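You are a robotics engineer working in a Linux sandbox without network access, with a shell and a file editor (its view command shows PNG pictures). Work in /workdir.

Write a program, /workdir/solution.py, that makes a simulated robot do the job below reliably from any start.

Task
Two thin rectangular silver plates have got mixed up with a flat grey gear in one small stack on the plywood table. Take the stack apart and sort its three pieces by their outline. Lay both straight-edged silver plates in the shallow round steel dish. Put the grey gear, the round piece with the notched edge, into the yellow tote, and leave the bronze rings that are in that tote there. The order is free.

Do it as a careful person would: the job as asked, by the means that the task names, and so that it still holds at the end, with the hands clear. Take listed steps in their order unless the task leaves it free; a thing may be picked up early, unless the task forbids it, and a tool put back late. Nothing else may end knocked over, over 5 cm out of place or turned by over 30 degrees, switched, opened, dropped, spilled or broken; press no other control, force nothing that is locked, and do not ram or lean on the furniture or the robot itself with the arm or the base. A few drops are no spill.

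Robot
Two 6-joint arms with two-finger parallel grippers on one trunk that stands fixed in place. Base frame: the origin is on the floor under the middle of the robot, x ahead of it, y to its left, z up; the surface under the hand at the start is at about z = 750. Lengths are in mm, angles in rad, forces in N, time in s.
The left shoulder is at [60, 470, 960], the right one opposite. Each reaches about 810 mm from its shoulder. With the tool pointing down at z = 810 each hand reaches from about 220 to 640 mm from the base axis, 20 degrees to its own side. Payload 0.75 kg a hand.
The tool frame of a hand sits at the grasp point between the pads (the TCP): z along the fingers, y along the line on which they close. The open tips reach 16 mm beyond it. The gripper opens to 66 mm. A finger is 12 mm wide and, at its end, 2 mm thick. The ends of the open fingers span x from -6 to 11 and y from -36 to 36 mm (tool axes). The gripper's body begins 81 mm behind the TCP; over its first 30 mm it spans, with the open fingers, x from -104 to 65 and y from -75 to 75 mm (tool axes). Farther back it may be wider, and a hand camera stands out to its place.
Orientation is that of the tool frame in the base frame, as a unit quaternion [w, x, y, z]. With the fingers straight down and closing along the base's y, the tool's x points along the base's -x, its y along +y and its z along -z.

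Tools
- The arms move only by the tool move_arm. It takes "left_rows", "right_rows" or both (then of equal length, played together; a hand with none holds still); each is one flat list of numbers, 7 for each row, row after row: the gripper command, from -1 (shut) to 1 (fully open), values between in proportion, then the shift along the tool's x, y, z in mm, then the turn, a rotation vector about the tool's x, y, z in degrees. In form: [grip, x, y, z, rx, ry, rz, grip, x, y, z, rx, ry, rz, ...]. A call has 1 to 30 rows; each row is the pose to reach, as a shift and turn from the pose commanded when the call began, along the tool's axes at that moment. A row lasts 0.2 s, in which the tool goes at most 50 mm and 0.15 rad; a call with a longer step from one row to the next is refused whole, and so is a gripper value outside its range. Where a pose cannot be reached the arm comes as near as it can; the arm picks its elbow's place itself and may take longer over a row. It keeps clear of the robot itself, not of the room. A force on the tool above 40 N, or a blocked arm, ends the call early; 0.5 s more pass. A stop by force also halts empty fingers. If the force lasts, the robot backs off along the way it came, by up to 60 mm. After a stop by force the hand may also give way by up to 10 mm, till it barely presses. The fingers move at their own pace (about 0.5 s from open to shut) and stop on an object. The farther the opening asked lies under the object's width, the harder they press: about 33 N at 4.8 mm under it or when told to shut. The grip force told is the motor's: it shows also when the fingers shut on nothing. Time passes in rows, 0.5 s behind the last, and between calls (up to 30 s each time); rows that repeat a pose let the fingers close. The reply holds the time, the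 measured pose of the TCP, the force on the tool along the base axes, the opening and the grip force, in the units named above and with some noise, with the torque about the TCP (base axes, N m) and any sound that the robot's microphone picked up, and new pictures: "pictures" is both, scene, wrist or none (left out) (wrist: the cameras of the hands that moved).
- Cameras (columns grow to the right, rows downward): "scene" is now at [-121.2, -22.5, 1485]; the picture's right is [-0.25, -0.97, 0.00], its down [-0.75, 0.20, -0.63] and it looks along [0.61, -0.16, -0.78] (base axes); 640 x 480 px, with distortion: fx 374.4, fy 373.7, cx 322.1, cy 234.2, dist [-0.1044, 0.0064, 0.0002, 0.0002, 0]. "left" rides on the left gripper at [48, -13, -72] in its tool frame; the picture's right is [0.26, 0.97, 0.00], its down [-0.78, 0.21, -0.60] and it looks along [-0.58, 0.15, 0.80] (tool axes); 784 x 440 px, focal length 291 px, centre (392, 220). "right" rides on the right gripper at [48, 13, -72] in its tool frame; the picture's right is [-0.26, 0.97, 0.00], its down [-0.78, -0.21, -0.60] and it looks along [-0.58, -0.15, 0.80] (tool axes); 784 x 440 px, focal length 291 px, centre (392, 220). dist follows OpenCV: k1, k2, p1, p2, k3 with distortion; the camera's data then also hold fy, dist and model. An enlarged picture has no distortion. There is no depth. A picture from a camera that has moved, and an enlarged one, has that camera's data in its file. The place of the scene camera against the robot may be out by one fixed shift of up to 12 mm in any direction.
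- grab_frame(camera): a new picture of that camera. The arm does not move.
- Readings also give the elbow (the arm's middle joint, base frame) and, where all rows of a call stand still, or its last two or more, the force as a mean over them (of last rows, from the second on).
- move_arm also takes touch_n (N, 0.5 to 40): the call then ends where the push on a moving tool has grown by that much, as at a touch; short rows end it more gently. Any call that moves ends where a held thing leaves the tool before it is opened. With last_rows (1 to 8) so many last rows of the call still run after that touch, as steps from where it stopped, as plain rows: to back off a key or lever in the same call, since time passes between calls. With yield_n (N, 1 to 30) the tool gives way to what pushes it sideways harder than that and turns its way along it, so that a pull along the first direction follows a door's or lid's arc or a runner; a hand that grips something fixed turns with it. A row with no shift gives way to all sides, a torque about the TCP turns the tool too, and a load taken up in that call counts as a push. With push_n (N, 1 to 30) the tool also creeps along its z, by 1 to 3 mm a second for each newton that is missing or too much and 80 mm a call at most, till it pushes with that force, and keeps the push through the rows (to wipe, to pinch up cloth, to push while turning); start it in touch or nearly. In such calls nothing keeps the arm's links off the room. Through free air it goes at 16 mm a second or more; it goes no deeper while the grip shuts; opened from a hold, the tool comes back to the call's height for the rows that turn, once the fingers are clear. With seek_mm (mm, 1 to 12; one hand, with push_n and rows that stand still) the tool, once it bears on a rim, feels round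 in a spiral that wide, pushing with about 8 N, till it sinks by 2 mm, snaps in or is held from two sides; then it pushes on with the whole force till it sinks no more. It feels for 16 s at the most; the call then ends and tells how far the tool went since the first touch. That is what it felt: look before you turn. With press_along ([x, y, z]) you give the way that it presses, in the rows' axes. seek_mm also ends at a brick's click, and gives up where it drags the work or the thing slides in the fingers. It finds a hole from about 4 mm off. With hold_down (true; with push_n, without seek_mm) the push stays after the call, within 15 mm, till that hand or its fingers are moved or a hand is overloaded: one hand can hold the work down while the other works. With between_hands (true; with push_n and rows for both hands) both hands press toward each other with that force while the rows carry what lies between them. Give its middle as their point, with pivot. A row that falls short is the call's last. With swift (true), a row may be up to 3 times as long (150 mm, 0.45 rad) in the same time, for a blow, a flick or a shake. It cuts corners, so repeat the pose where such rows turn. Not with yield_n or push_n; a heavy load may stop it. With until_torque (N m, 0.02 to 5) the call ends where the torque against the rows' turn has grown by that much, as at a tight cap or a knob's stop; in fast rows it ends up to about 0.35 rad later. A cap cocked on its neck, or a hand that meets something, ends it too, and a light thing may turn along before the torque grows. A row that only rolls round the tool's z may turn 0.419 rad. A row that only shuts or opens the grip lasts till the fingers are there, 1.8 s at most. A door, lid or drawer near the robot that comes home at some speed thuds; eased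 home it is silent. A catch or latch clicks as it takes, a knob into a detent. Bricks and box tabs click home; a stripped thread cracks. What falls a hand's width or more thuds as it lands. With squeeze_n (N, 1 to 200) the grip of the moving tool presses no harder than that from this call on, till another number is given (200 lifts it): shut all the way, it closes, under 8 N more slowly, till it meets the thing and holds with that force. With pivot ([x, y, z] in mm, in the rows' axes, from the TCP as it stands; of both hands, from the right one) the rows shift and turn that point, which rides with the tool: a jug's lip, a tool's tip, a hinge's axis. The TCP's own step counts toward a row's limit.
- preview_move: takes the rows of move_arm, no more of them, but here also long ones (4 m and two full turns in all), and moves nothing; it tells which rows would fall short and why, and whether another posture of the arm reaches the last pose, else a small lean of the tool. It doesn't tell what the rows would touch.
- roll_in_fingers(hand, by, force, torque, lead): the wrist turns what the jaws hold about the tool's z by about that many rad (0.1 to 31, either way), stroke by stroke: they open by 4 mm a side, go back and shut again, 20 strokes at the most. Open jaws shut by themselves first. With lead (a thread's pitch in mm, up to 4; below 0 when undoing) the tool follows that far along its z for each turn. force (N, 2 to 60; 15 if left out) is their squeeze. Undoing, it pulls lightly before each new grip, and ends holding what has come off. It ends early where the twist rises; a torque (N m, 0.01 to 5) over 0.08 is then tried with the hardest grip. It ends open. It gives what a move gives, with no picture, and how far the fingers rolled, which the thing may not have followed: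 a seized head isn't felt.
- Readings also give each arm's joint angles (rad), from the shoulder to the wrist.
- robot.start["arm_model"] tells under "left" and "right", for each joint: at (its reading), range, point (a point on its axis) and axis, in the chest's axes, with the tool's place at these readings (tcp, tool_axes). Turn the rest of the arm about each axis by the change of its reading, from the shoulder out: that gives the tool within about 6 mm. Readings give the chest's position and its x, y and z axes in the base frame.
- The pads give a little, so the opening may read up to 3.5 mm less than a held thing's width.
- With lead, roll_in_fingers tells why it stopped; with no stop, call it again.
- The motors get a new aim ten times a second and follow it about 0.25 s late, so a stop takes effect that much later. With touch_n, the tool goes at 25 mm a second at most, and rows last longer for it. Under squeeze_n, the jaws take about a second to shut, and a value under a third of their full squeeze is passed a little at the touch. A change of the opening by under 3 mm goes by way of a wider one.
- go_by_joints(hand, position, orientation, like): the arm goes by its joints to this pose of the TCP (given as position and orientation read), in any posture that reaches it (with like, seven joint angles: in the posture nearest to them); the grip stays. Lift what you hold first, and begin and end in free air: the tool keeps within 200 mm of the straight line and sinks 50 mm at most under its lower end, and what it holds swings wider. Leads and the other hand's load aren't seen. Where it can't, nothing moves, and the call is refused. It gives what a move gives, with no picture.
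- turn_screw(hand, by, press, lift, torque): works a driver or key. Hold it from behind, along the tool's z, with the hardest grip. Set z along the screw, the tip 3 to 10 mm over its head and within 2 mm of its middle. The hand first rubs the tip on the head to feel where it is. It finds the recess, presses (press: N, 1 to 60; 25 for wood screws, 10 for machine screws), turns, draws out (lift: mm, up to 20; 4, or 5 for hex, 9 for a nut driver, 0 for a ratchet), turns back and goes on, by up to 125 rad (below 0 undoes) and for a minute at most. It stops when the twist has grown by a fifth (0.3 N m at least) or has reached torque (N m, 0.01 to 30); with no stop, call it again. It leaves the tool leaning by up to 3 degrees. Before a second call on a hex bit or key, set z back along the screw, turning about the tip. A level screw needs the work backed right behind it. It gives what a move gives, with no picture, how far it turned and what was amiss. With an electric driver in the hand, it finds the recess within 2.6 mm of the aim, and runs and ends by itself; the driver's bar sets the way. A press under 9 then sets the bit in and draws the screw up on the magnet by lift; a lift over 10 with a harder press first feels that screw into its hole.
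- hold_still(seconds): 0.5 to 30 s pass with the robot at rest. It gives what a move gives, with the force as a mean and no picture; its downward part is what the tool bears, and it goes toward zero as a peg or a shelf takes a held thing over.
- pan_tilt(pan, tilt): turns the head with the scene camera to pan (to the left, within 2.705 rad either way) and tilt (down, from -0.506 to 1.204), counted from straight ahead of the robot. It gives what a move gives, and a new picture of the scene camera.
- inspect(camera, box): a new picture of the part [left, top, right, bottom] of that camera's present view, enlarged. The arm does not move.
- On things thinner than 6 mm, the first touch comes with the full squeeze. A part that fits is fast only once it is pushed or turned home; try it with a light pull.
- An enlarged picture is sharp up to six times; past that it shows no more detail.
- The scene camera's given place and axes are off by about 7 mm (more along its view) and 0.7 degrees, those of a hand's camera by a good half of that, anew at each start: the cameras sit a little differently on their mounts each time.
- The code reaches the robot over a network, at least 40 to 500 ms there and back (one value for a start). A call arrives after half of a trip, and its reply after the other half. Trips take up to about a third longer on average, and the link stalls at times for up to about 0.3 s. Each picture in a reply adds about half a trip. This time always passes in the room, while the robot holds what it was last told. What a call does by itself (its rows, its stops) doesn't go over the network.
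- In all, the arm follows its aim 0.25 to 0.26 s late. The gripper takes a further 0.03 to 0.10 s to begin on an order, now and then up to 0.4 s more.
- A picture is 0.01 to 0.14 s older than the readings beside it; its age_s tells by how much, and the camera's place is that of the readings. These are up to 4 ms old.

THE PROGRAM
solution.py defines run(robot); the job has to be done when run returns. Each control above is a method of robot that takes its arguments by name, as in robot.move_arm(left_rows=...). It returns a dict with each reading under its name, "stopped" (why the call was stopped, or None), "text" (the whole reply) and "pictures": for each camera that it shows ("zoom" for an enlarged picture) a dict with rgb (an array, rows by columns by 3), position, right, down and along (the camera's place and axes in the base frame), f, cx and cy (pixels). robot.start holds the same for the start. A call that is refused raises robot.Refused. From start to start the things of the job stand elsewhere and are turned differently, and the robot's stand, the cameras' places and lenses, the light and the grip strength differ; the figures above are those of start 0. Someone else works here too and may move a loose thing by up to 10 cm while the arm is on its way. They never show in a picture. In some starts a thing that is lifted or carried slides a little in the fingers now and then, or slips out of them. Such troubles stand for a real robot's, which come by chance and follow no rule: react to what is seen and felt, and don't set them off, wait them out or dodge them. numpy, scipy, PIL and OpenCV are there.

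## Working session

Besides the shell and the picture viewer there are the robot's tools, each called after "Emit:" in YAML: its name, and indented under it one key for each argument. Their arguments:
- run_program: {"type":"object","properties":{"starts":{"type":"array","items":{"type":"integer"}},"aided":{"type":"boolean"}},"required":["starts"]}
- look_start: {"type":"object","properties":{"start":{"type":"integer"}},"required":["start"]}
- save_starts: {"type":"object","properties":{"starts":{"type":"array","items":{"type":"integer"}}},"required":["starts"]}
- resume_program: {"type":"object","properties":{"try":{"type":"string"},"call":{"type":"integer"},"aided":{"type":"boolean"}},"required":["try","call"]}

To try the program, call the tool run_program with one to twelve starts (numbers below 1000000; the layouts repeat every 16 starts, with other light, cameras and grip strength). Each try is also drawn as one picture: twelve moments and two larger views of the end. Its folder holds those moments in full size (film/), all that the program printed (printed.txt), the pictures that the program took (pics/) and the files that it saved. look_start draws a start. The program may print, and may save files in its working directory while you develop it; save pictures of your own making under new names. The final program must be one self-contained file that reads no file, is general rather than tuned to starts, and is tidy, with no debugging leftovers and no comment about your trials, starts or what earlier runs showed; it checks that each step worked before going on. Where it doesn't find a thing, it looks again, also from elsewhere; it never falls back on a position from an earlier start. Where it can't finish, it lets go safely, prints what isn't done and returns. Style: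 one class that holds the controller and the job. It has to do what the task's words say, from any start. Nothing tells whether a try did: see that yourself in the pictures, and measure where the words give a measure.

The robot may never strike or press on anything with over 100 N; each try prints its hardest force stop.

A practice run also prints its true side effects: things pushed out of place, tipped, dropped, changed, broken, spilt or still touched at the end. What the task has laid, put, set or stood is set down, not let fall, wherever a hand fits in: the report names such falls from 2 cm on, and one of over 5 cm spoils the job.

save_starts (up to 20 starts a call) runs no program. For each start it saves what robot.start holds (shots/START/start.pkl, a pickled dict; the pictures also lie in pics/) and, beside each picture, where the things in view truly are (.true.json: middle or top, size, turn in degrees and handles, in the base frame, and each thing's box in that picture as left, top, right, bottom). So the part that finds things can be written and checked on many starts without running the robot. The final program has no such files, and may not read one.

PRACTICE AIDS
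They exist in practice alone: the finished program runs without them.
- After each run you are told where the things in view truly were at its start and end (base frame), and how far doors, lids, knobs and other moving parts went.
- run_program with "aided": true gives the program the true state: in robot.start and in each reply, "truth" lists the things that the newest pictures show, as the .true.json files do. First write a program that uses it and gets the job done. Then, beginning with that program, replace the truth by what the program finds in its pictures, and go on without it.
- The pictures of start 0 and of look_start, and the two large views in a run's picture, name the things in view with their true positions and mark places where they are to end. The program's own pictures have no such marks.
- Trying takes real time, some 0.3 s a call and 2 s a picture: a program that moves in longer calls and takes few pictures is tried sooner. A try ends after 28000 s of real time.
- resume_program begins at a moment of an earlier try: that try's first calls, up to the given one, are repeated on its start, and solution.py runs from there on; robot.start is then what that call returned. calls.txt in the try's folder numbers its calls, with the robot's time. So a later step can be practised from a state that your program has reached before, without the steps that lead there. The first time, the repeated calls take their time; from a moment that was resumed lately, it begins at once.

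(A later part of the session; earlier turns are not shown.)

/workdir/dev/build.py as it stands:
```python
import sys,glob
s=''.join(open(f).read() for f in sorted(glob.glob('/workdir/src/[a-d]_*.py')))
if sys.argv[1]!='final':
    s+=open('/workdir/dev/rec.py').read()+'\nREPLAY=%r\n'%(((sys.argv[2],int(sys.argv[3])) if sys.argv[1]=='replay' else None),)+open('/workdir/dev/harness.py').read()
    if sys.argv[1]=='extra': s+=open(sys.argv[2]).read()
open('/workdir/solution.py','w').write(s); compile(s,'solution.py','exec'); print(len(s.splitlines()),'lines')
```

```bash
cd /workdir; cp -r src src_017; python3 dev/build.py dev; cat dev/harness.py; cat dev/tr.sh
```

```text
1388 lines


# ======== development harness
import builtins
_trace = open('trace.txt', 'w')
def print(*a):
    builtins.print(*a, file=_trace, flush=True)
    if str(a[0]).startswith(('Done', 'Not done', 'CRASH')): builtins.print(*a)
def _instrument():
    np.set_printoptions(precision=1, suppress=True, linewidth=220)
    def short(x):
        if isinstance(x, SimpleNamespace):
            if hasattr(x, 'shoulder'): return x.name
            if hasattr(x, 'top'): return f"<{x.kind} {x.top} y{np.degrees(x.yaw):.0f} t{np.degrees(np.arccos(min(x.up[2],1))):.0f} s{x.score:.2f}>"
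            if hasattr(x, 'cost'):
                a = x.axes
                return f"<plan c{x.cost:.1f} {x.tip} y{np.degrees(np.arctan2(-a[0,1],a[1,1])):.0f} t{np.degrees(np.arccos(min(-a[2,2],1))):.0f} " + " ".join(f"{k}={float(getattr(x,k)):.2f}" for k in ('opening','back','pitch','room') if hasattr(x,k)) + ">"
        if isinstance(x, dict): return 'view'
        if isinstance(x, (list, tuple)): return '[' + ', '.join(map(short, x)) + ']'
        if isinstance(x, np.ndarray): return str(x) if x.ndim == 1 else 'A'
        if isinstance(x, float): return f'{x:.1f}'
        return str(x)
    depth = [0]; stack = []
    def wrapm(name, after=None, quiet=False):
        f = getattr(Sorter, name)
        def g(self, *a, **k):
            depth[0] += 1; stack.append(name); a0 = short(a)
            try: r = f(self, *a, **k)
            finally: depth[0] -= 1; stack.pop()
            extra = after(self, a, r) if after else ''
            if not quiet: print(f"{self.state['time']:6.1f} #{len(self.robot.log)} {name} {a0} -> {short(r)} {extra}")
            return r
        setattr(Sorter, name, g)
    def keep(self, a, v):
        self.robot.views.append((([s for s in stack if s != 'close_up'] or ['-'])[-1], {k: v[k] for k in ('rgb', 'f', 'centre', 'eye', 'axes')}, len(self.robot.log)))
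    wrapm('picture', keep, True)
    wrapm('move', lambda s, a, r: f"err {s.pose()[0]-a[0]} F {s.state[s.arm.name+'_contact_force']} o {s.opening()}")
    wrapm('feel_down', lambda s, a, r: f"tip {s.pose()[0]} F {s.state[s.arm.name+'_contact_force']}")
    wrapm('jaws', lambda s, a, r: f"o {s.opening()}")
    wrapm('survey', lambda s, a, r: short([t for t in s.things if t.kind not in ('deck', 'ring')]) + f" rings {len(s.known('ring'))} laid {[len(v) for v in s.laid.values()]}")
    wrapm('calibrate', lambda s, a, r: f"{s.arm.mount_shift} {s.arm.calibrated}")
    wrapm('sight_piece', lambda s, a, r: f"droop {np.degrees(turn_of(s.arm.droop))} all {short(s.known('plate','gear'))}")
    wrapm('measure_load', lambda s, a, r: f"{s.held.offset} {np.degrees(s.held.pitch):.0f}")
    wrapm('look_into', lambda s, a, r: short(a[0]) + short([t for t in s.within(a[0]) if t.kind != 'ring']) + f" rings {len(s.known('ring'))}")
    for n in ('hand_pieces', 'plan_grasp', 'plan_placing', 'regain', 'search', 'track_neighbours', 'put_on_table', 'overview'): wrapm(n)
    if hasattr(Sorter, 'dev_hook'): Sorter.dev_hook()


def run(robot):
    import traceback
    _instrument()
    robot = Replay(robot, *REPLAY) if REPLAY else Recorder(robot)
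    robot.views = []
    try: Sorter(robot).sort()
    except Exception: print('CRASH', traceback.format_exc())
    finally: robot.save(robot.views)
#!/bin/bash
# tr.sh run [from] [to]
grep -av ' move \| jaws \|plan_grasp\|overview\|plan_placing\|regain\|calibrate\|track_n\|feel_down\|measure_load\|hand_pieces' /workdir/runs/$1/trace.txt | sed 's/<dish[^>]*>, <tote[^>]*>, //; s/, <other[^>]*>//g; s/droop.* all/all/; s/  */ /g' | cut -c1-${W:-230} | sed -n "${2:-1},${3:-\$}p"
```

Emit:
run_program:
  starts: [124,125,126,127,128,129,130,131,132,133,134,135]

```text
start 124: the program ran to its end; ended at 497 s after 250 calls; force stops 0; side effects: lot plate was dropped, not set down; lot plate was let fall 5 cm into its place; picture: runs/018_start124/film.png
truly, at the start (base frame, mm): lot plate middle [340.0, 50.0, 769.0], turned 0.0 degrees; steel parts dish middle [516.0, 142.0, 771.0], turned 82.0 degrees; spur gear middle [340.0, 50.0, 761.0], turned 0.0 degrees; odd parts tote middle [452.0, -123.0, 775.0], turned -17.0 degrees; lot plate middle [340.0, 50.0, 752.0], turned 0.0 degrees; bronze bush middle [419.0, -113.0, 760.0], turned -40.0 degrees; bronze bush middle [407.0, -170.0, 760.0], turned 3.0 degrees; bronze bush middle [439.0, -59.0, 760.0], turned 7.0 degrees; bronze bush middle [486.0, -133.0, 760.0], turned -23.0 degrees; bronze bush middle [470.0, -186.0, 760.0], turned -30.0 degrees; bronze bush middle [497.0, -79.0, 760.0], turned -32.0 degrees; coil bobbin middle [600.0, 280.0, 768.0], turned 0.0 degrees
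truly, at the end (base frame, mm): lot plate middle [500.0, 137.0, 766.0], turned -77.0 degrees; steel parts dish middle [518.0, 145.0, 771.0], turned 82.0 degrees; spur gear middle [465.0, -96.0, 760.0], turned -4.0 degrees; odd parts tote middle [452.0, -123.0, 775.0], turned -17.0 degrees; lot plate middle [430.0, 95.0, 752.0], turned -78.0 degrees; bronze bush middle [407.0, -170.0, 760.0], turned 3.0 degrees; bronze bush middle [470.0, -186.0, 760.0], turned -30.0 degrees
Not done: 1 plate not seen laid in the dish

start 125: the program ran to its end; ended at 246 s after 127 calls; force stops 0; side effects: none; picture: runs/018_start125/film.png
truly, at the start (base frame, mm): lot plate middle [290.0, -50.0, 769.0], turned 0.0 degrees; steel parts dish middle [371.0, 108.0, 771.0], turned 90.0 degrees; spur gear middle [290.0, -50.0, 761.0], turned 0.0 degrees; odd parts tote middle [519.0, -139.0, 775.0], turned 110.0 degrees; lot plate middle [290.0, -50.0, 752.0], turned 0.0 degrees; coil bobbin middle [550.0, 180.0, 768.0], turned 0.0 degrees; bronze bush middle [457.0, -129.0, 760.0], turned 95.0 degrees; bronze bush middle [476.0, -187.0, 760.0], turned 134.0 degrees; bronze bush middle [507.0, -106.0, 760.0], turned 104.0 degrees; bronze bush middle [531.0, -172.0, 760.0], turned 87.0 degrees; bronze bush middle [559.0, -87.0, 760.0], turned 97.0 degrees; bronze bush middle [584.0, -147.0, 760.0], turned 130.0 degrees
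truly, at the end (base frame, mm): lot plate middle [369.0, 88.0, 766.0], turned -17.0 degrees; steel parts dish middle [370.0, 108.0, 771.0], turned 91.0 degrees; spur gear middle [492.0, -150.0, 760.0], turned 30.0 degrees; odd parts tote middle [519.0, -136.0, 775.0], turned 110.0 degrees; lot plate middle [367.0, 101.0, 771.0], turned -124.0 degrees; bronze bush middle [475.0, -184.0, 760.0], turned 134.0 degrees
Done: all three pieces are sorted.

start 126: the program ran to its end; ended at 190 s after 119 calls; force stops 0; side effects: none; picture: runs/018_start126/film.png
truly, at the start (base frame, mm): lot plate middle [290.0, 0.0, 769.0], turned 0.0 degrees; steel parts dish middle [357.0, 205.0, 771.0], turned -4.0 degrees; spur gear middle [290.0, 0.0, 761.0], turned 0.0 degrees; odd parts tote middle [453.0, -145.0, 775.0], turned -110.0 degrees; lot plate middle [290.0, 0.0, 752.0], turned 0.0 degrees; bronze bush middle [389.0, -159.0, 760.0], turned -123.0 degrees; bronze bush middle [441.0, -178.0, 760.0], turned -116.0 degrees; bronze bush middle [409.0, -98.0, 760.0], turned -90.0 degrees; bronze bush middle [465.0, -112.0, 760.0], turned -133.0 degrees; bronze bush middle [494.0, -193.0, 760.0], turned -125.0 degrees; bronze bush middle [517.0, -136.0, 760.0], turned -87.0 degrees; coil bobbin middle [550.0, 230.0, 768.0], turned 0.0 degrees
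truly, at the end (base frame, mm): lot plate middle [364.0, 225.0, 766.0], turned -16.0 degrees; steel parts dish middle [356.0, 205.0, 771.0], turned -4.0 degrees; spur gear middle [474.0, -153.0, 760.0], turned 65.0 degrees; odd parts tote middle [454.0, -145.0, 775.0], turned -110.0 degrees; lot plate middle [346.0, 182.0, 766.0], turned -21.0 degrees; bronze bush middle [390.0, -159.0, 760.0], turned -123.0 degrees; bronze bush middle [442.0, -178.0, 760.0], turned -116.0 degrees
Done: all three pieces are sorted.

start 127: the program ran to its end; ended at 188 s after 111 calls; force stops 0; side effects: none; picture: runs/018_start127/film.png
truly, at the start (base frame, mm): lot plate middle [340.0, 50.0, 769.0], turned 0.0 degrees; steel parts dish middle [474.0, 257.0, 771.0], turned -78.0 degrees; spur gear middle [340.0, 50.0, 761.0], turned 0.0 degrees; odd parts tote middle [589.0, -147.0, 775.0], turned -84.0 degrees; lot plate middle [340.0, 50.0, 752.0], turned 0.0 degrees; bronze bush middle [528.0, -124.0, 760.0], turned -64.0 degrees; bronze bush middle [538.0, -187.0, 760.0], turned -98.0 degrees; bronze bush middle [586.0, -112.0, 760.0], turned -107.0 degrees; bronze bush middle [592.0, -182.0, 760.0], turned -90.0 degrees; bronze bush middle [643.0, -111.0, 760.0], turned -61.0 degrees; coil bobbin middle [600.0, 280.0, 768.0], turned 0.0 degrees; bronze bush middle [647.0, -172.0, 760.0], turned -99.0 degrees
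truly, at the end (base frame, mm): lot plate middle [470.0, 230.0, 766.0], turned -8.0 degrees; steel parts dish middle [474.0, 257.0, 771.0], turned -79.0 degrees; spur gear middle [560.0, -150.0, 760.0], turned 8.0 degrees; odd parts tote middle [589.0, -147.0, 775.0], turned -85.0 degrees; lot plate middle [480.0, 279.0, 766.0], turned -11.0 degrees
Done: all three pieces are sorted.

start 128: the program ran to its end; ended at 235 s after 129 calls; force stops 0; side effects: none; picture: runs/018_start128/film.png
truly, at the start (base frame, mm): lot plate middle [290.0, -50.0, 769.0], turned 0.0 degrees; steel parts dish middle [430.0, 30.0, 771.0], turned 0.0 degrees; spur gear middle [290.0, -50.0, 761.0], turned 0.0 degrees; odd parts tote middle [498.0, -182.0, 775.0], turned -147.0 degrees; lot plate middle [290.0, -50.0, 752.0], turned 0.0 degrees; bronze bush middle [468.0, -201.0, 760.0], turned -152.0 degrees; bronze bush middle [503.0, -245.0, 760.0], turned -162.0 degrees; bronze bush middle [438.0, -156.0, 760.0], turned -160.0 degrees; bronze bush middle [555.0, -213.0, 760.0], turned -123.0 degrees; bronze bush middle [527.0, -163.0, 760.0], turned -170.0 degrees; coil bobbin middle [550.0, 180.0, 768.0], turned 0.0 degrees; bronze bush middle [490.0, -117.0, 760.0], turned -127.0 degrees
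truly, at the end (base frame, mm): lot plate middle [450.0, 15.0, 766.0], turned 47.0 degrees; steel parts dish middle [430.0, 30.0, 771.0], turned -1.0 degrees; spur gear middle [511.0, -202.0, 760.0], turned 29.0 degrees; odd parts tote middle [498.0, -182.0, 775.0], turned -147.0 degrees; lot plate middle [416.0, 49.0, 766.0], turned 45.0 degrees; bronze bush middle [503.0, -245.0, 760.0], turned -162.0 degrees; bronze bush middle [468.0, -201.0, 760.0], turned -152.0 degrees; bronze bush middle [438.0, -155.0, 760.0], turned -160.0 degrees
Done: all three pieces are sorted.

start 129: the program ran to its end; ended at 192 s after 115 calls; force stops 0; side effects: none; picture: runs/018_start129/film.png
truly, at the start (base frame, mm): lot plate middle [290.0, 50.0, 769.0], turned 0.0 degrees; steel parts dish middle [407.0, 230.0, 771.0], turned 22.0 degrees; spur gear middle [290.0, 50.0, 761.0], turned 0.0 degrees; odd parts tote middle [430.0, -169.0, 775.0], turned 13.0 degrees; lot plate middle [290.0, 50.0, 752.0], turned 0.0 degrees; bronze bush middle [388.0, -120.0, 760.0], turned 36.0 degrees; bronze bush middle [396.0, -177.0, 760.0], turned -10.0 degrees; bronze bush middle [448.0, -109.0, 760.0], turned -2.0 degrees; bronze bush middle [414.0, -232.0, 760.0], turned 33.0 degrees; bronze bush middle [465.0, -161.0, 760.0], turned 7.0 degrees; bronze bush middle [476.0, -215.0, 760.0], turned 0.0 degrees; coil bobbin middle [550.0, 280.0, 768.0], turned 0.0 degrees
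truly, at the end (base frame, mm): lot plate middle [401.0, 205.0, 766.0], turned -12.0 degrees; steel parts dish middle [407.0, 230.0, 771.0], turned 22.0 degrees; spur gear middle [433.0, -192.0, 760.0], turned 16.0 degrees; odd parts tote middle [429.0, -164.0, 775.0], turned 12.0 degrees; lot plate middle [412.0, 251.0, 766.0], turned -12.0 degrees; bronze bush middle [414.0, -228.0, 760.0], turned 32.0 degrees; bronze bush middle [396.0, -172.0, 760.0], turned -11.0 degrees; bronze bush middle [476.0, -211.0, 760.0], turned -1.0 degrees; coil bobbin middle [550.0, 280.0, 768.0], turned 0.0 degrees; bronze bush middle [387.0, -116.0, 760.0], turned 36.0 degrees
Done: all three pieces are sorted.

start 130: the program ran to its end; ended at 184 s after 109 calls; force stops 0; side effects: none; picture: runs/018_start130/film.png
truly, at the start (base frame, mm): lot plate middle [340.0, 50.0, 769.0], turned 0.0 degrees; steel parts dish middle [448.0, 232.0, 771.0], turned 58.0 degrees; spur gear middle [340.0, 50.0, 761.0], turned 0.0 degrees; odd parts tote middle [576.0, -73.0, 775.0], turned 114.0 degrees; lot plate middle [340.0, 50.0, 752.0], turned 0.0 degrees; bronze bush middle [513.0, -67.0, 760.0], turned 99.0 degrees; bronze bush middle [536.0, -124.0, 760.0], turned 137.0 degrees; bronze bush middle [562.0, -41.0, 760.0], turned 108.0 degrees; bronze bush middle [590.0, -105.0, 760.0], turned 91.0 degrees; bronze bush middle [612.0, -19.0, 760.0], turned 101.0 degrees; bronze bush middle [641.0, -76.0, 760.0], turned 134.0 degrees; coil bobbin middle [600.0, 280.0, 768.0], turned 0.0 degrees
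truly, at the end (base frame, mm): lot plate middle [455.0, 254.0, 766.0], turned -17.0 degrees; steel parts dish middle [448.0, 232.0, 771.0], turned 58.0 degrees; spur gear middle [550.0, -82.0, 760.0], turned 26.0 degrees; odd parts tote middle [576.0, -73.0, 775.0], turned 114.0 degrees; lot plate middle [441.0, 210.0, 766.0], turned -17.0 degrees
Done: all three pieces are sorted.

start 131: the program ran to its end; ended at 194 s after 106 calls; force stops 0; side effects: none; picture: runs/018_start131/film.png
truly, at the start (base frame, mm): lot plate middle [290.0, 50.0, 769.0], turned 0.0 degrees; steel parts dish middle [353.0, 234.0, 771.0], turned -40.0 degrees; spur gear middle [290.0, 50.0, 761.0], turned 0.0 degrees; odd parts tote middle [560.0, -20.0, 775.0], turned 144.0 degrees; lot plate middle [290.0, 50.0, 752.0], turned 0.0 degrees; bronze bush middle [503.0, -47.0, 760.0], turned 129.0 degrees; bronze bush middle [531.0, 1.0, 760.0], turned 139.0 degrees; bronze bush middle [551.0, -84.0, 760.0], turned 168.0 degrees; coil bobbin middle [550.0, 280.0, 768.0], turned 0.0 degrees; bronze bush middle [563.0, 45.0, 760.0], turned 131.0 degrees; bronze bush middle [588.0, -40.0, 760.0], turned 121.0 degrees
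truly, at the end (base frame, mm): lot plate middle [350.0, 207.0, 766.0], turned -10.0 degrees; steel parts dish middle [353.0, 234.0, 771.0], turned -39.0 degrees; spur gear middle [552.0, -30.0, 760.0], turned 55.0 degrees; odd parts tote middle [559.0, -19.0, 775.0], turned 144.0 degrees; lot plate middle [358.0, 252.0, 766.0], turned -11.0 degrees; coil bobbin middle [550.0, 280.0, 768.0], turned 0.0 degrees
Done: all three pieces are sorted.

start 132: the program ran to its end; ended at 231 s after 142 calls; force stops 0; side effects: none; picture: runs/018_start132/film.png
truly, at the start (base frame, mm): lot plate middle [290.0, 50.0, 769.0], turned 0.0 degrees; steel parts dish middle [382.0, 265.0, 771.0], turned -169.0 degrees; spur gear middle [290.0, 50.0, 761.0], turned 0.0 degrees; odd parts tote middle [370.0, -117.0, 775.0], turned -163.0 degrees; lot plate middle [290.0, 50.0, 752.0], turned 0.0 degrees; bronze bush middle [380.0, -53.0, 760.0], turned -143.0 degrees; bronze bush middle [320.0, -75.0, 760.0], turned -176.0 degrees; bronze bush middle [403.0, -107.0, 760.0], turned 175.0 degrees; bronze bush middle [336.0, -127.0, 760.0], turned -168.0 degrees; bronze bush middle [357.0, -178.0, 760.0], turned -178.0 degrees; bronze bush middle [416.0, -162.0, 760.0], turned -139.0 degrees; coil bobbin middle [550.0, 280.0, 768.0], turned 0.0 degrees
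truly, at the end (base frame, mm): lot plate middle [377.0, 242.0, 766.0], turned -16.0 degrees; steel parts dish middle [382.0, 264.0, 771.0], turned -168.0 degrees; spur gear middle [362.0, -87.0, 760.0], turned 28.0 degrees; odd parts tote middle [370.0, -117.0, 775.0], turned -163.0 degrees; lot plate middle [389.0, 281.0, 766.0], turned 159.0 degrees; bronze bush middle [357.0, -178.0, 760.0], turned -178.0 degrees; bronze bush middle [336.0, -127.0, 760.0], turned -168.0 degrees; bronze bush middle [416.0, -162.0, 760.0], turned -139.0 degrees; coil bobbin middle [550.0, 280.0, 768.0], turned 0.0 degrees
Done: all three pieces are sorted.

start 133: the program ran to its end; ended at 192 s after 113 calls; force stops 0; side effects: none; picture: runs/018_start133/film.png
truly, at the start (base frame, mm): lot plate middle [290.0, 50.0, 769.0], turned 0.0 degrees; steel parts dish middle [460.0, 137.0, 771.0], turned -105.0 degrees; spur gear middle [290.0, 50.0, 761.0], turned 0.0 degrees; odd parts tote middle [566.0, -89.0, 775.0], turned -54.0 degrees; lot plate middle [290.0, 50.0, 752.0], turned 0.0 degrees; coil bobbin middle [550.0, 280.0, 768.0], turned 0.0 degrees; bronze bush middle [502.0, -100.0, 760.0], turned -34.0 degrees; bronze bush middle [545.0, -61.0, 760.0], turned -77.0 degrees; bronze bush middle [542.0, -150.0, 760.0], turned -67.0 degrees; bronze bush middle [594.0, -31.0, 760.0], turned -30.0 degrees; bronze bush middle [587.0, -118.0, 760.0], turned -60.0 degrees
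truly, at the end (base frame, mm): lot plate middle [465.0, 158.0, 766.0], turned -13.0 degrees; steel parts dish middle [460.0, 137.0, 771.0], turned -104.0 degrees; spur gear middle [542.0, -107.0, 760.0], turned 35.0 degrees; odd parts tote middle [566.0, -89.0, 775.0], turned -54.0 degrees; lot plate middle [456.0, 112.0, 766.0], turned -14.0 degrees; coil bobbin middle [550.0, 280.0, 768.0], turned 0.0 degrees
Done: all three pieces are sorted.

start 134: the program ran to its end; ended at 180 s after 108 calls; force stops 0; side effects: none; picture: runs/018_start134/film.png
truly, at the start (base frame, mm): lot plate middle [340.0, -50.0, 769.0], turned 0.0 degrees; steel parts dish middle [440.0, 95.0, 771.0], turned 123.0 degrees; spur gear middle [340.0, -50.0, 761.0], turned 0.0 degrees; odd parts tote middle [442.0, -244.0, 775.0], turned -163.0 degrees; lot plate middle [340.0, -50.0, 752.0], turned 0.0 degrees; bronze bush middle [408.0, -254.0, 760.0], turned -169.0 degrees; bronze bush middle [392.0, -202.0, 760.0], turned -176.0 degrees; bronze bush middle [475.0, -234.0, 760.0], turned 174.0 degrees; bronze bush middle [453.0, -180.0, 760.0], turned -143.0 degrees; bronze bush middle [429.0, -305.0, 760.0], turned -178.0 degrees; bronze bush middle [488.0, -290.0, 760.0], turned -139.0 degrees; coil bobbin middle [600.0, 180.0, 768.0], turned 0.0 degrees
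truly, at the end (base frame, mm): lot plate middle [427.0, 118.0, 766.0], turned 57.0 degrees; steel parts dish middle [440.0, 96.0, 771.0], turned 124.0 degrees; spur gear middle [448.0, -268.0, 760.0], turned 18.0 degrees; odd parts tote middle [442.0, -244.0, 775.0], turned -163.0 degrees; lot plate middle [457.0, 88.0, 766.0], turned 56.0 degrees; bronze bush middle [429.0, -305.0, 760.0], turned -178.0 degrees; bronze bush middle [408.0, -254.0, 760.0], turned -169.0 degrees; bronze bush middle [392.0, -202.0, 760.0], turned -176.0 degrees; bronze bush middle [488.0, -290.0, 760.0], turned -139.0 degrees; bronze bush middle [475.0, -234.0, 760.0], turned 174.0 degrees; bronze bush middle [453.0, -180.0, 760.0], turned -143.0 degrees
Done: all three pieces are sorted.

start 135: the program ran to its end; ended at 183 s after 106 calls; force stops 0; side effects: none; picture: runs/018_start135/film.png
truly, at the start (base frame, mm): lot plate middle [290.0, -50.0, 769.0], turned 0.0 degrees; steel parts dish middle [347.0, 113.0, 771.0], turned -150.0 degrees; spur gear middle [290.0, -50.0, 761.0], turned 0.0 degrees; odd parts tote middle [570.0, -205.0, 775.0], turned -29.0 degrees; lot plate middle [290.0, -50.0, 752.0], turned 0.0 degrees; coil bobbin middle [550.0, 180.0, 768.0], turned 0.0 degrees; bronze bush middle [517.0, -242.0, 760.0], turned -9.0 degrees; bronze bush middle [540.0, -188.0, 760.0], turned -52.0 degrees; bronze bush middle [574.0, -270.0, 760.0], turned -42.0 degrees; bronze bush middle [571.0, -140.0, 760.0], turned -5.0 degrees; bronze bush middle [601.0, -222.0, 760.0], turned -34.0 degrees; bronze bush middle [623.0, -171.0, 760.0], turned -44.0 degrees
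truly, at the end (base frame, mm): lot plate middle [364.0, 95.0, 766.0], turned 46.0 degrees; steel parts dish middle [346.0, 111.0, 771.0], turned -150.0 degrees; spur gear middle [587.0, -185.0, 760.0], turned -13.0 degrees; odd parts tote middle [569.0, -208.0, 775.0], turned -29.0 degrees; lot plate middle [332.0, 128.0, 766.0], turned 42.0 degrees; bronze bush middle [516.0, -244.0, 760.0], turned -9.0 degrees
Done: all three pieces are sorted.
```

```bash
cd /workdir; W=260 dev/tr.sh 018_start124 | head -120
```

```text
 9.6 #10 survey [] -> None [<plate [356.4 51.1 764. ] y-0 t0 s0.97>] rings 6 laid [0, 0]
 17.7 #13 sight_piece [<plate [356.4 51.1 764. ] y-0 t0 s0.97>, True] -> <plate [337.8 40.6 770.1] y-1 t0 s1.00> all [<plate [337.8 40.6 770.1] y-1 t0 s1.00>]
 21.3 #15 sight_piece [<plate [337.8 40.6 770.1] y-1 t0 s1.00>, False] -> <plate [338.4 39.7 769.6] y-1 t0 s1.00> all [<plate [338.4 39.7 769.6] y-1 t0 s1.00>]
 23.4 #17 sight_piece [<plate [338.4 39.7 769.6] y-1 t0 s1.00>, False] -> <plate [338.6 39.5 769.8] y-1 t0 s0.99> all [<plate [338.6 39.5 769.8] y-1 t0 s0.99>]
 38.0 #25 look_into [<dish [516.4 131.2 792. ] y-4 t0 s0.85>] -> 1.6 <dish [515.5 132.6 792. ] y-2 t0 s0.85>[] rings 6
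 40.8 #27 look_into [<dish [515.5 132.6 792. ] y-2 t0 s0.85>] -> 0.9 <dish [515.9 131.7 792. ] y0 t0 s0.85>[] rings 6
 60.8 #43 survey [] -> None [<plate [507.5 133.5 771.5] y103 t0 s1.00>, <gear [353.8 50.8 764. ] y0 t0 s0.71>, <plate [345.5 49.9 764. ] y-0 t0 s0.71>] rings 6 laid [1, 0]
 69.9 #46 sight_piece [<gear [353.8 50.8 764. ] y0 t0 s0.71>, True] -> <gear [341.4 49.8 766.3] y0 t0 s0.74> all [<plate [496.5 132.6 771.5] y103 t0 s1.00>, <gear [341.4 49.8 766.3] y0 t0 s0.74>, <plate [340.9 49.8 753.5] y179 t0 s0.69>]
 73.3 #48 sight_piece [<gear [341.4 49.8 766.3] y0 t0 s0.74>, False] -> <gear [341.8 49.5 766.3] y0 t0 s0.81> all [<plate [497. 132.3 771.5] y103 t0 s1.00>, <plate [341.4 49.5 753.5] y179 t0 s0.69>, <gear [341.8 49.5 766.3] y0 t0 s0.81>]
 76.0 #50 sight_piece [<gear [341.8 49.5 766.3] y0 t0 s0.81>, False] -> <gear [341.9 49.5 766. ] y0 t0 s0.87> all [<plate [497.1 132.3 771.5] y103 t0 s1.00>, <plate [341.5 49.5 753.5] y179 t0 s0.69>, <gear [341.9 49.5 766. ] y0 t0 s0.87>]
 91.9 #58 look_into [<tote [ 454.3 -125.2 800. ] y-17 t0 s1.19>] -> 3.0 <tote [ 454.2 -122.2 800. ] y-13 t0 s1.19>[] rings 6
 98.0 #60 look_into [<tote [ 454.2 -122.2 800. ] y-13 t0 s1.19>] -> 2.3 <tote [ 456.5 -122.2 800. ] y-15 t0 s1.19>[] rings 6
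 118.7 #75 survey [] -> None [<plate [507.5 133.5 771.5] y103 t0 s1.00>, <gear [480.4 -97.2 762. ] y0 t0 s1.00>, <plate [345.7 50. 764. ] y-0 t0 s1.00>] rings 6 laid [1, 1]
 126.4 #77 sight_piece [<plate [331.1 39.8 764. ] y-0 t0 s1.00>, True] -> <plate [337.8 39.1 753.9] y-1 t0 s1.00> all [<plate [493.4 122. 771.5] y103 t0 s1.00>, <gear [ 466.3 -108.7 762. ] y0 t0 s1.00>, <plate [337.8 39.1 753.9] y-1 t0 s1.00>]
 129.5 #79 sight_piece [<plate [337.8 39.1 753.9] y-1 t0 s1.00>, False] -> <plate [338.1 38.4 754.1] y-1 t0 s1.00> all [<plate [493.6 121.3 771.5] y103 t0 s1.00>, <gear [ 466.5 -109.4 762. ] y0 t0 s1.00>, <plate [338.1 38.4 754.1] y-1 t0 s1.00>]
 131.6 #81 sight_piece [<plate [338.1 38.4 754.1] y-1 t0 s1.00>, False] -> <plate [338. 38.4 754.1] y-1 t0 s1.00> all [<plate [493.5 121.4 771.5] y103 t0 s1.00>, <gear [ 466.5 -109.3 762. ] y0 t0 s1.00>, <plate [338. 38.4 754.1] y-1 t0 s1.00>]
Trying again: the plate slipped out of the fingers
 156.7 #98 survey [] -> None [<plate [507.5 133.5 771.5] y103 t0 s1.00>, <gear [480.3 -97.3 762. ] y0 t0 s1.00>, <plate [407.3 102.1 764. ] y138 t0 s1.00>] rings 6 laid [1, 1]
 164.1 #100 sight_piece [<plate [393.2 90.7 764. ] y138 t0 s1.00>, True] -> <plate [400.8 93.7 753.3] y138 t0 s1.00> all [<plate [493.3 123.7 771.5] y103 t0 s1.00>, <gear [ 466.1 -107.1 762. ] y0 t0 s1.00>, <plate [400.8 93.7 753.3] y138 t0 s1.00>]
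 168.3 #103 sight_piece [<plate [400.8 93.7 753.3] y138 t0 s1.00>, False] -> <plate [402.5 90.4 753.8] y138 t0 s1.00> all [<plate [494.2 117.4 771.5] y103 t0 s1.00>, <gear [ 467.9 -110.4 762. ] y0 t0 s1.00>, <plate [402.5 90.4 753.8] y138 t0 s1.00>]
 170.4 #105 sight_piece [<plate [402.5 90.4 753.8] y138 t0 s1.00>, False] -> <plate [401.4 89.5 754.6] y137 t0 s1.00> all [<plate [493.1 116.6 771.5] y103 t0 s1.00>, <gear [ 466.8 -111.2 762. ] y0 t0 s1.00>, <plate [401.4 89.5 754.6] y137 t0 s1.00>]
Trying again: the plate slipped out of the fingers
 195.7 #122 survey [] -> None [<plate [507.6 133.6 771.5] y103 t0 s1.00>, <gear [480.4 -97.2 762. ] y0 t0 s1.00>, <plate [435.2 93.9 764. ] y102 t0 s1.00>] rings 6 laid [1, 1]
 205.9 #124 sight_piece [<plate [421. 84.1 764. ] y102 t0 s1.00>, True] -> <plate [427.8 85.5 753. ] y102 t0 s0.97> all [<plate [492. 123.9 771.5] y103 t0 s1.00>, <gear [ 464.7 -106.9 762. ] y0 t0 s1.00>, <plate [427.8 85.5 753. ] y102 t0 s0.97>]
 209.5 #127 sight_piece [<plate [427.8 85.5 753. ] y102 t0 s0.97>, False] -> <plate [428.4 86.9 754.1] y101 t0 s0.90> all [<plate [492. 126.4 771.5] y102 t0 s1.00>, <gear [ 465.3 -105.6 762. ] y0 t0 s1.00>, <plate [428.4 86.9 754.1] y101 t0 s0.90>]
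 212.2 #129 sight_piece [<plate [428.4 86.9 754.1] y101 t0 s0.90>, False] -> <plate [428.6 87.3 754.1] y101 t0 s0.86> all [<plate [492.2 126.8 771.5] y102 t0 s1.00>, <gear [ 465.5 -105.2 762. ] y0 t0 s1.00>, <plate [428.6 87.3 754.1] y101 t0 s0.86>]
Trying again: a finger came down on something at the plate
 225.2 #138 survey [] -> None [<plate [508.4 134.5 771.5] y102 t0 s1.00>, <gear [480.3 -97.3 762. ] y0 t0 s1.00>, <plate [435.2 93.9 764. ] y102 t0 s1.00>] rings 6 laid [1, 1]
Trying again: the plate is not where it was
 242.7 #148 survey [] -> None [<plate [508.4 134.5 771.5] y102 t0 s1.00>, <gear [480.3 -97.3 762. ] y0 t0 s1.00>, <plate [435.2 93.9 764. ] y102 t0 s1.00>] rings 6 laid [1, 1]
 253.2 #150 sight_piece [<plate [419.5 84.2 764. ] y102 t0 s1.00>, True] -> <plate [427.5 84.8 753.6] y102 t0 s0.99> all [<plate [492.9 124.3 771.5] y102 t0 s1.00>, <gear [ 464.9 -107.6 762. ] y0 t0 s1.00>, <plate [427.5 84.8 753.6] y102 t0 s0.99>]
 256.9 #153 sight_piece [<plate [427.5 84.8 753.6] y102 t0 s0.99>, False] -> <plate [428.1 87.1 754. ] y101 t0 s0.89> all [<plate [492.7 127.9 771.5] y103 t0 s1.00>, <gear [ 465.5 -105.3 762. ] y0 t0 s1.00>, <plate [428.1 87.1 754. ] y101 t0 s0.89>]
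 259.7 #155 sight_piece [<plate [428.1 87.1 754. ] y101 t0 s0.89>, False] -> <plate [428.3 87.4 754.2] y101 t0 s0.88> all [<plate [492.9 128.2 771.5] y103 t0 s1.00>, <gear [ 465.7 -105. 762. ] y0 t0 s1.00>, <plate [428.3 87.4 754.2] y101 t0 s0.88>]
Trying again: a finger came down on something at the plate
 273.2 #164 survey [] -> None [<plate [509.9 136.5 771.5] y102 t0 s1.00>, <gear [480.4 -97.3 762. ] y0 t0 s1.00>, <plate [435.1 93.9 764. ] y102 t0 s0.99>] rings 6 laid [1, 1]
Trying again: the plate is not where it was
 291.7 #174 survey [] -> None [<plate [509.9 136.5 771.5] y102 t0 s1.00>, <gear [480.3 -97.3 762. ] y0 t0 s1.00>, <plate [435.1 93.9 764. ] y102 t0 s1.00>] rings 6 laid [1, 1]
 492.8 #249 search [[plate]] -> None 
Not done: 1 plate not seen laid in the dish
```

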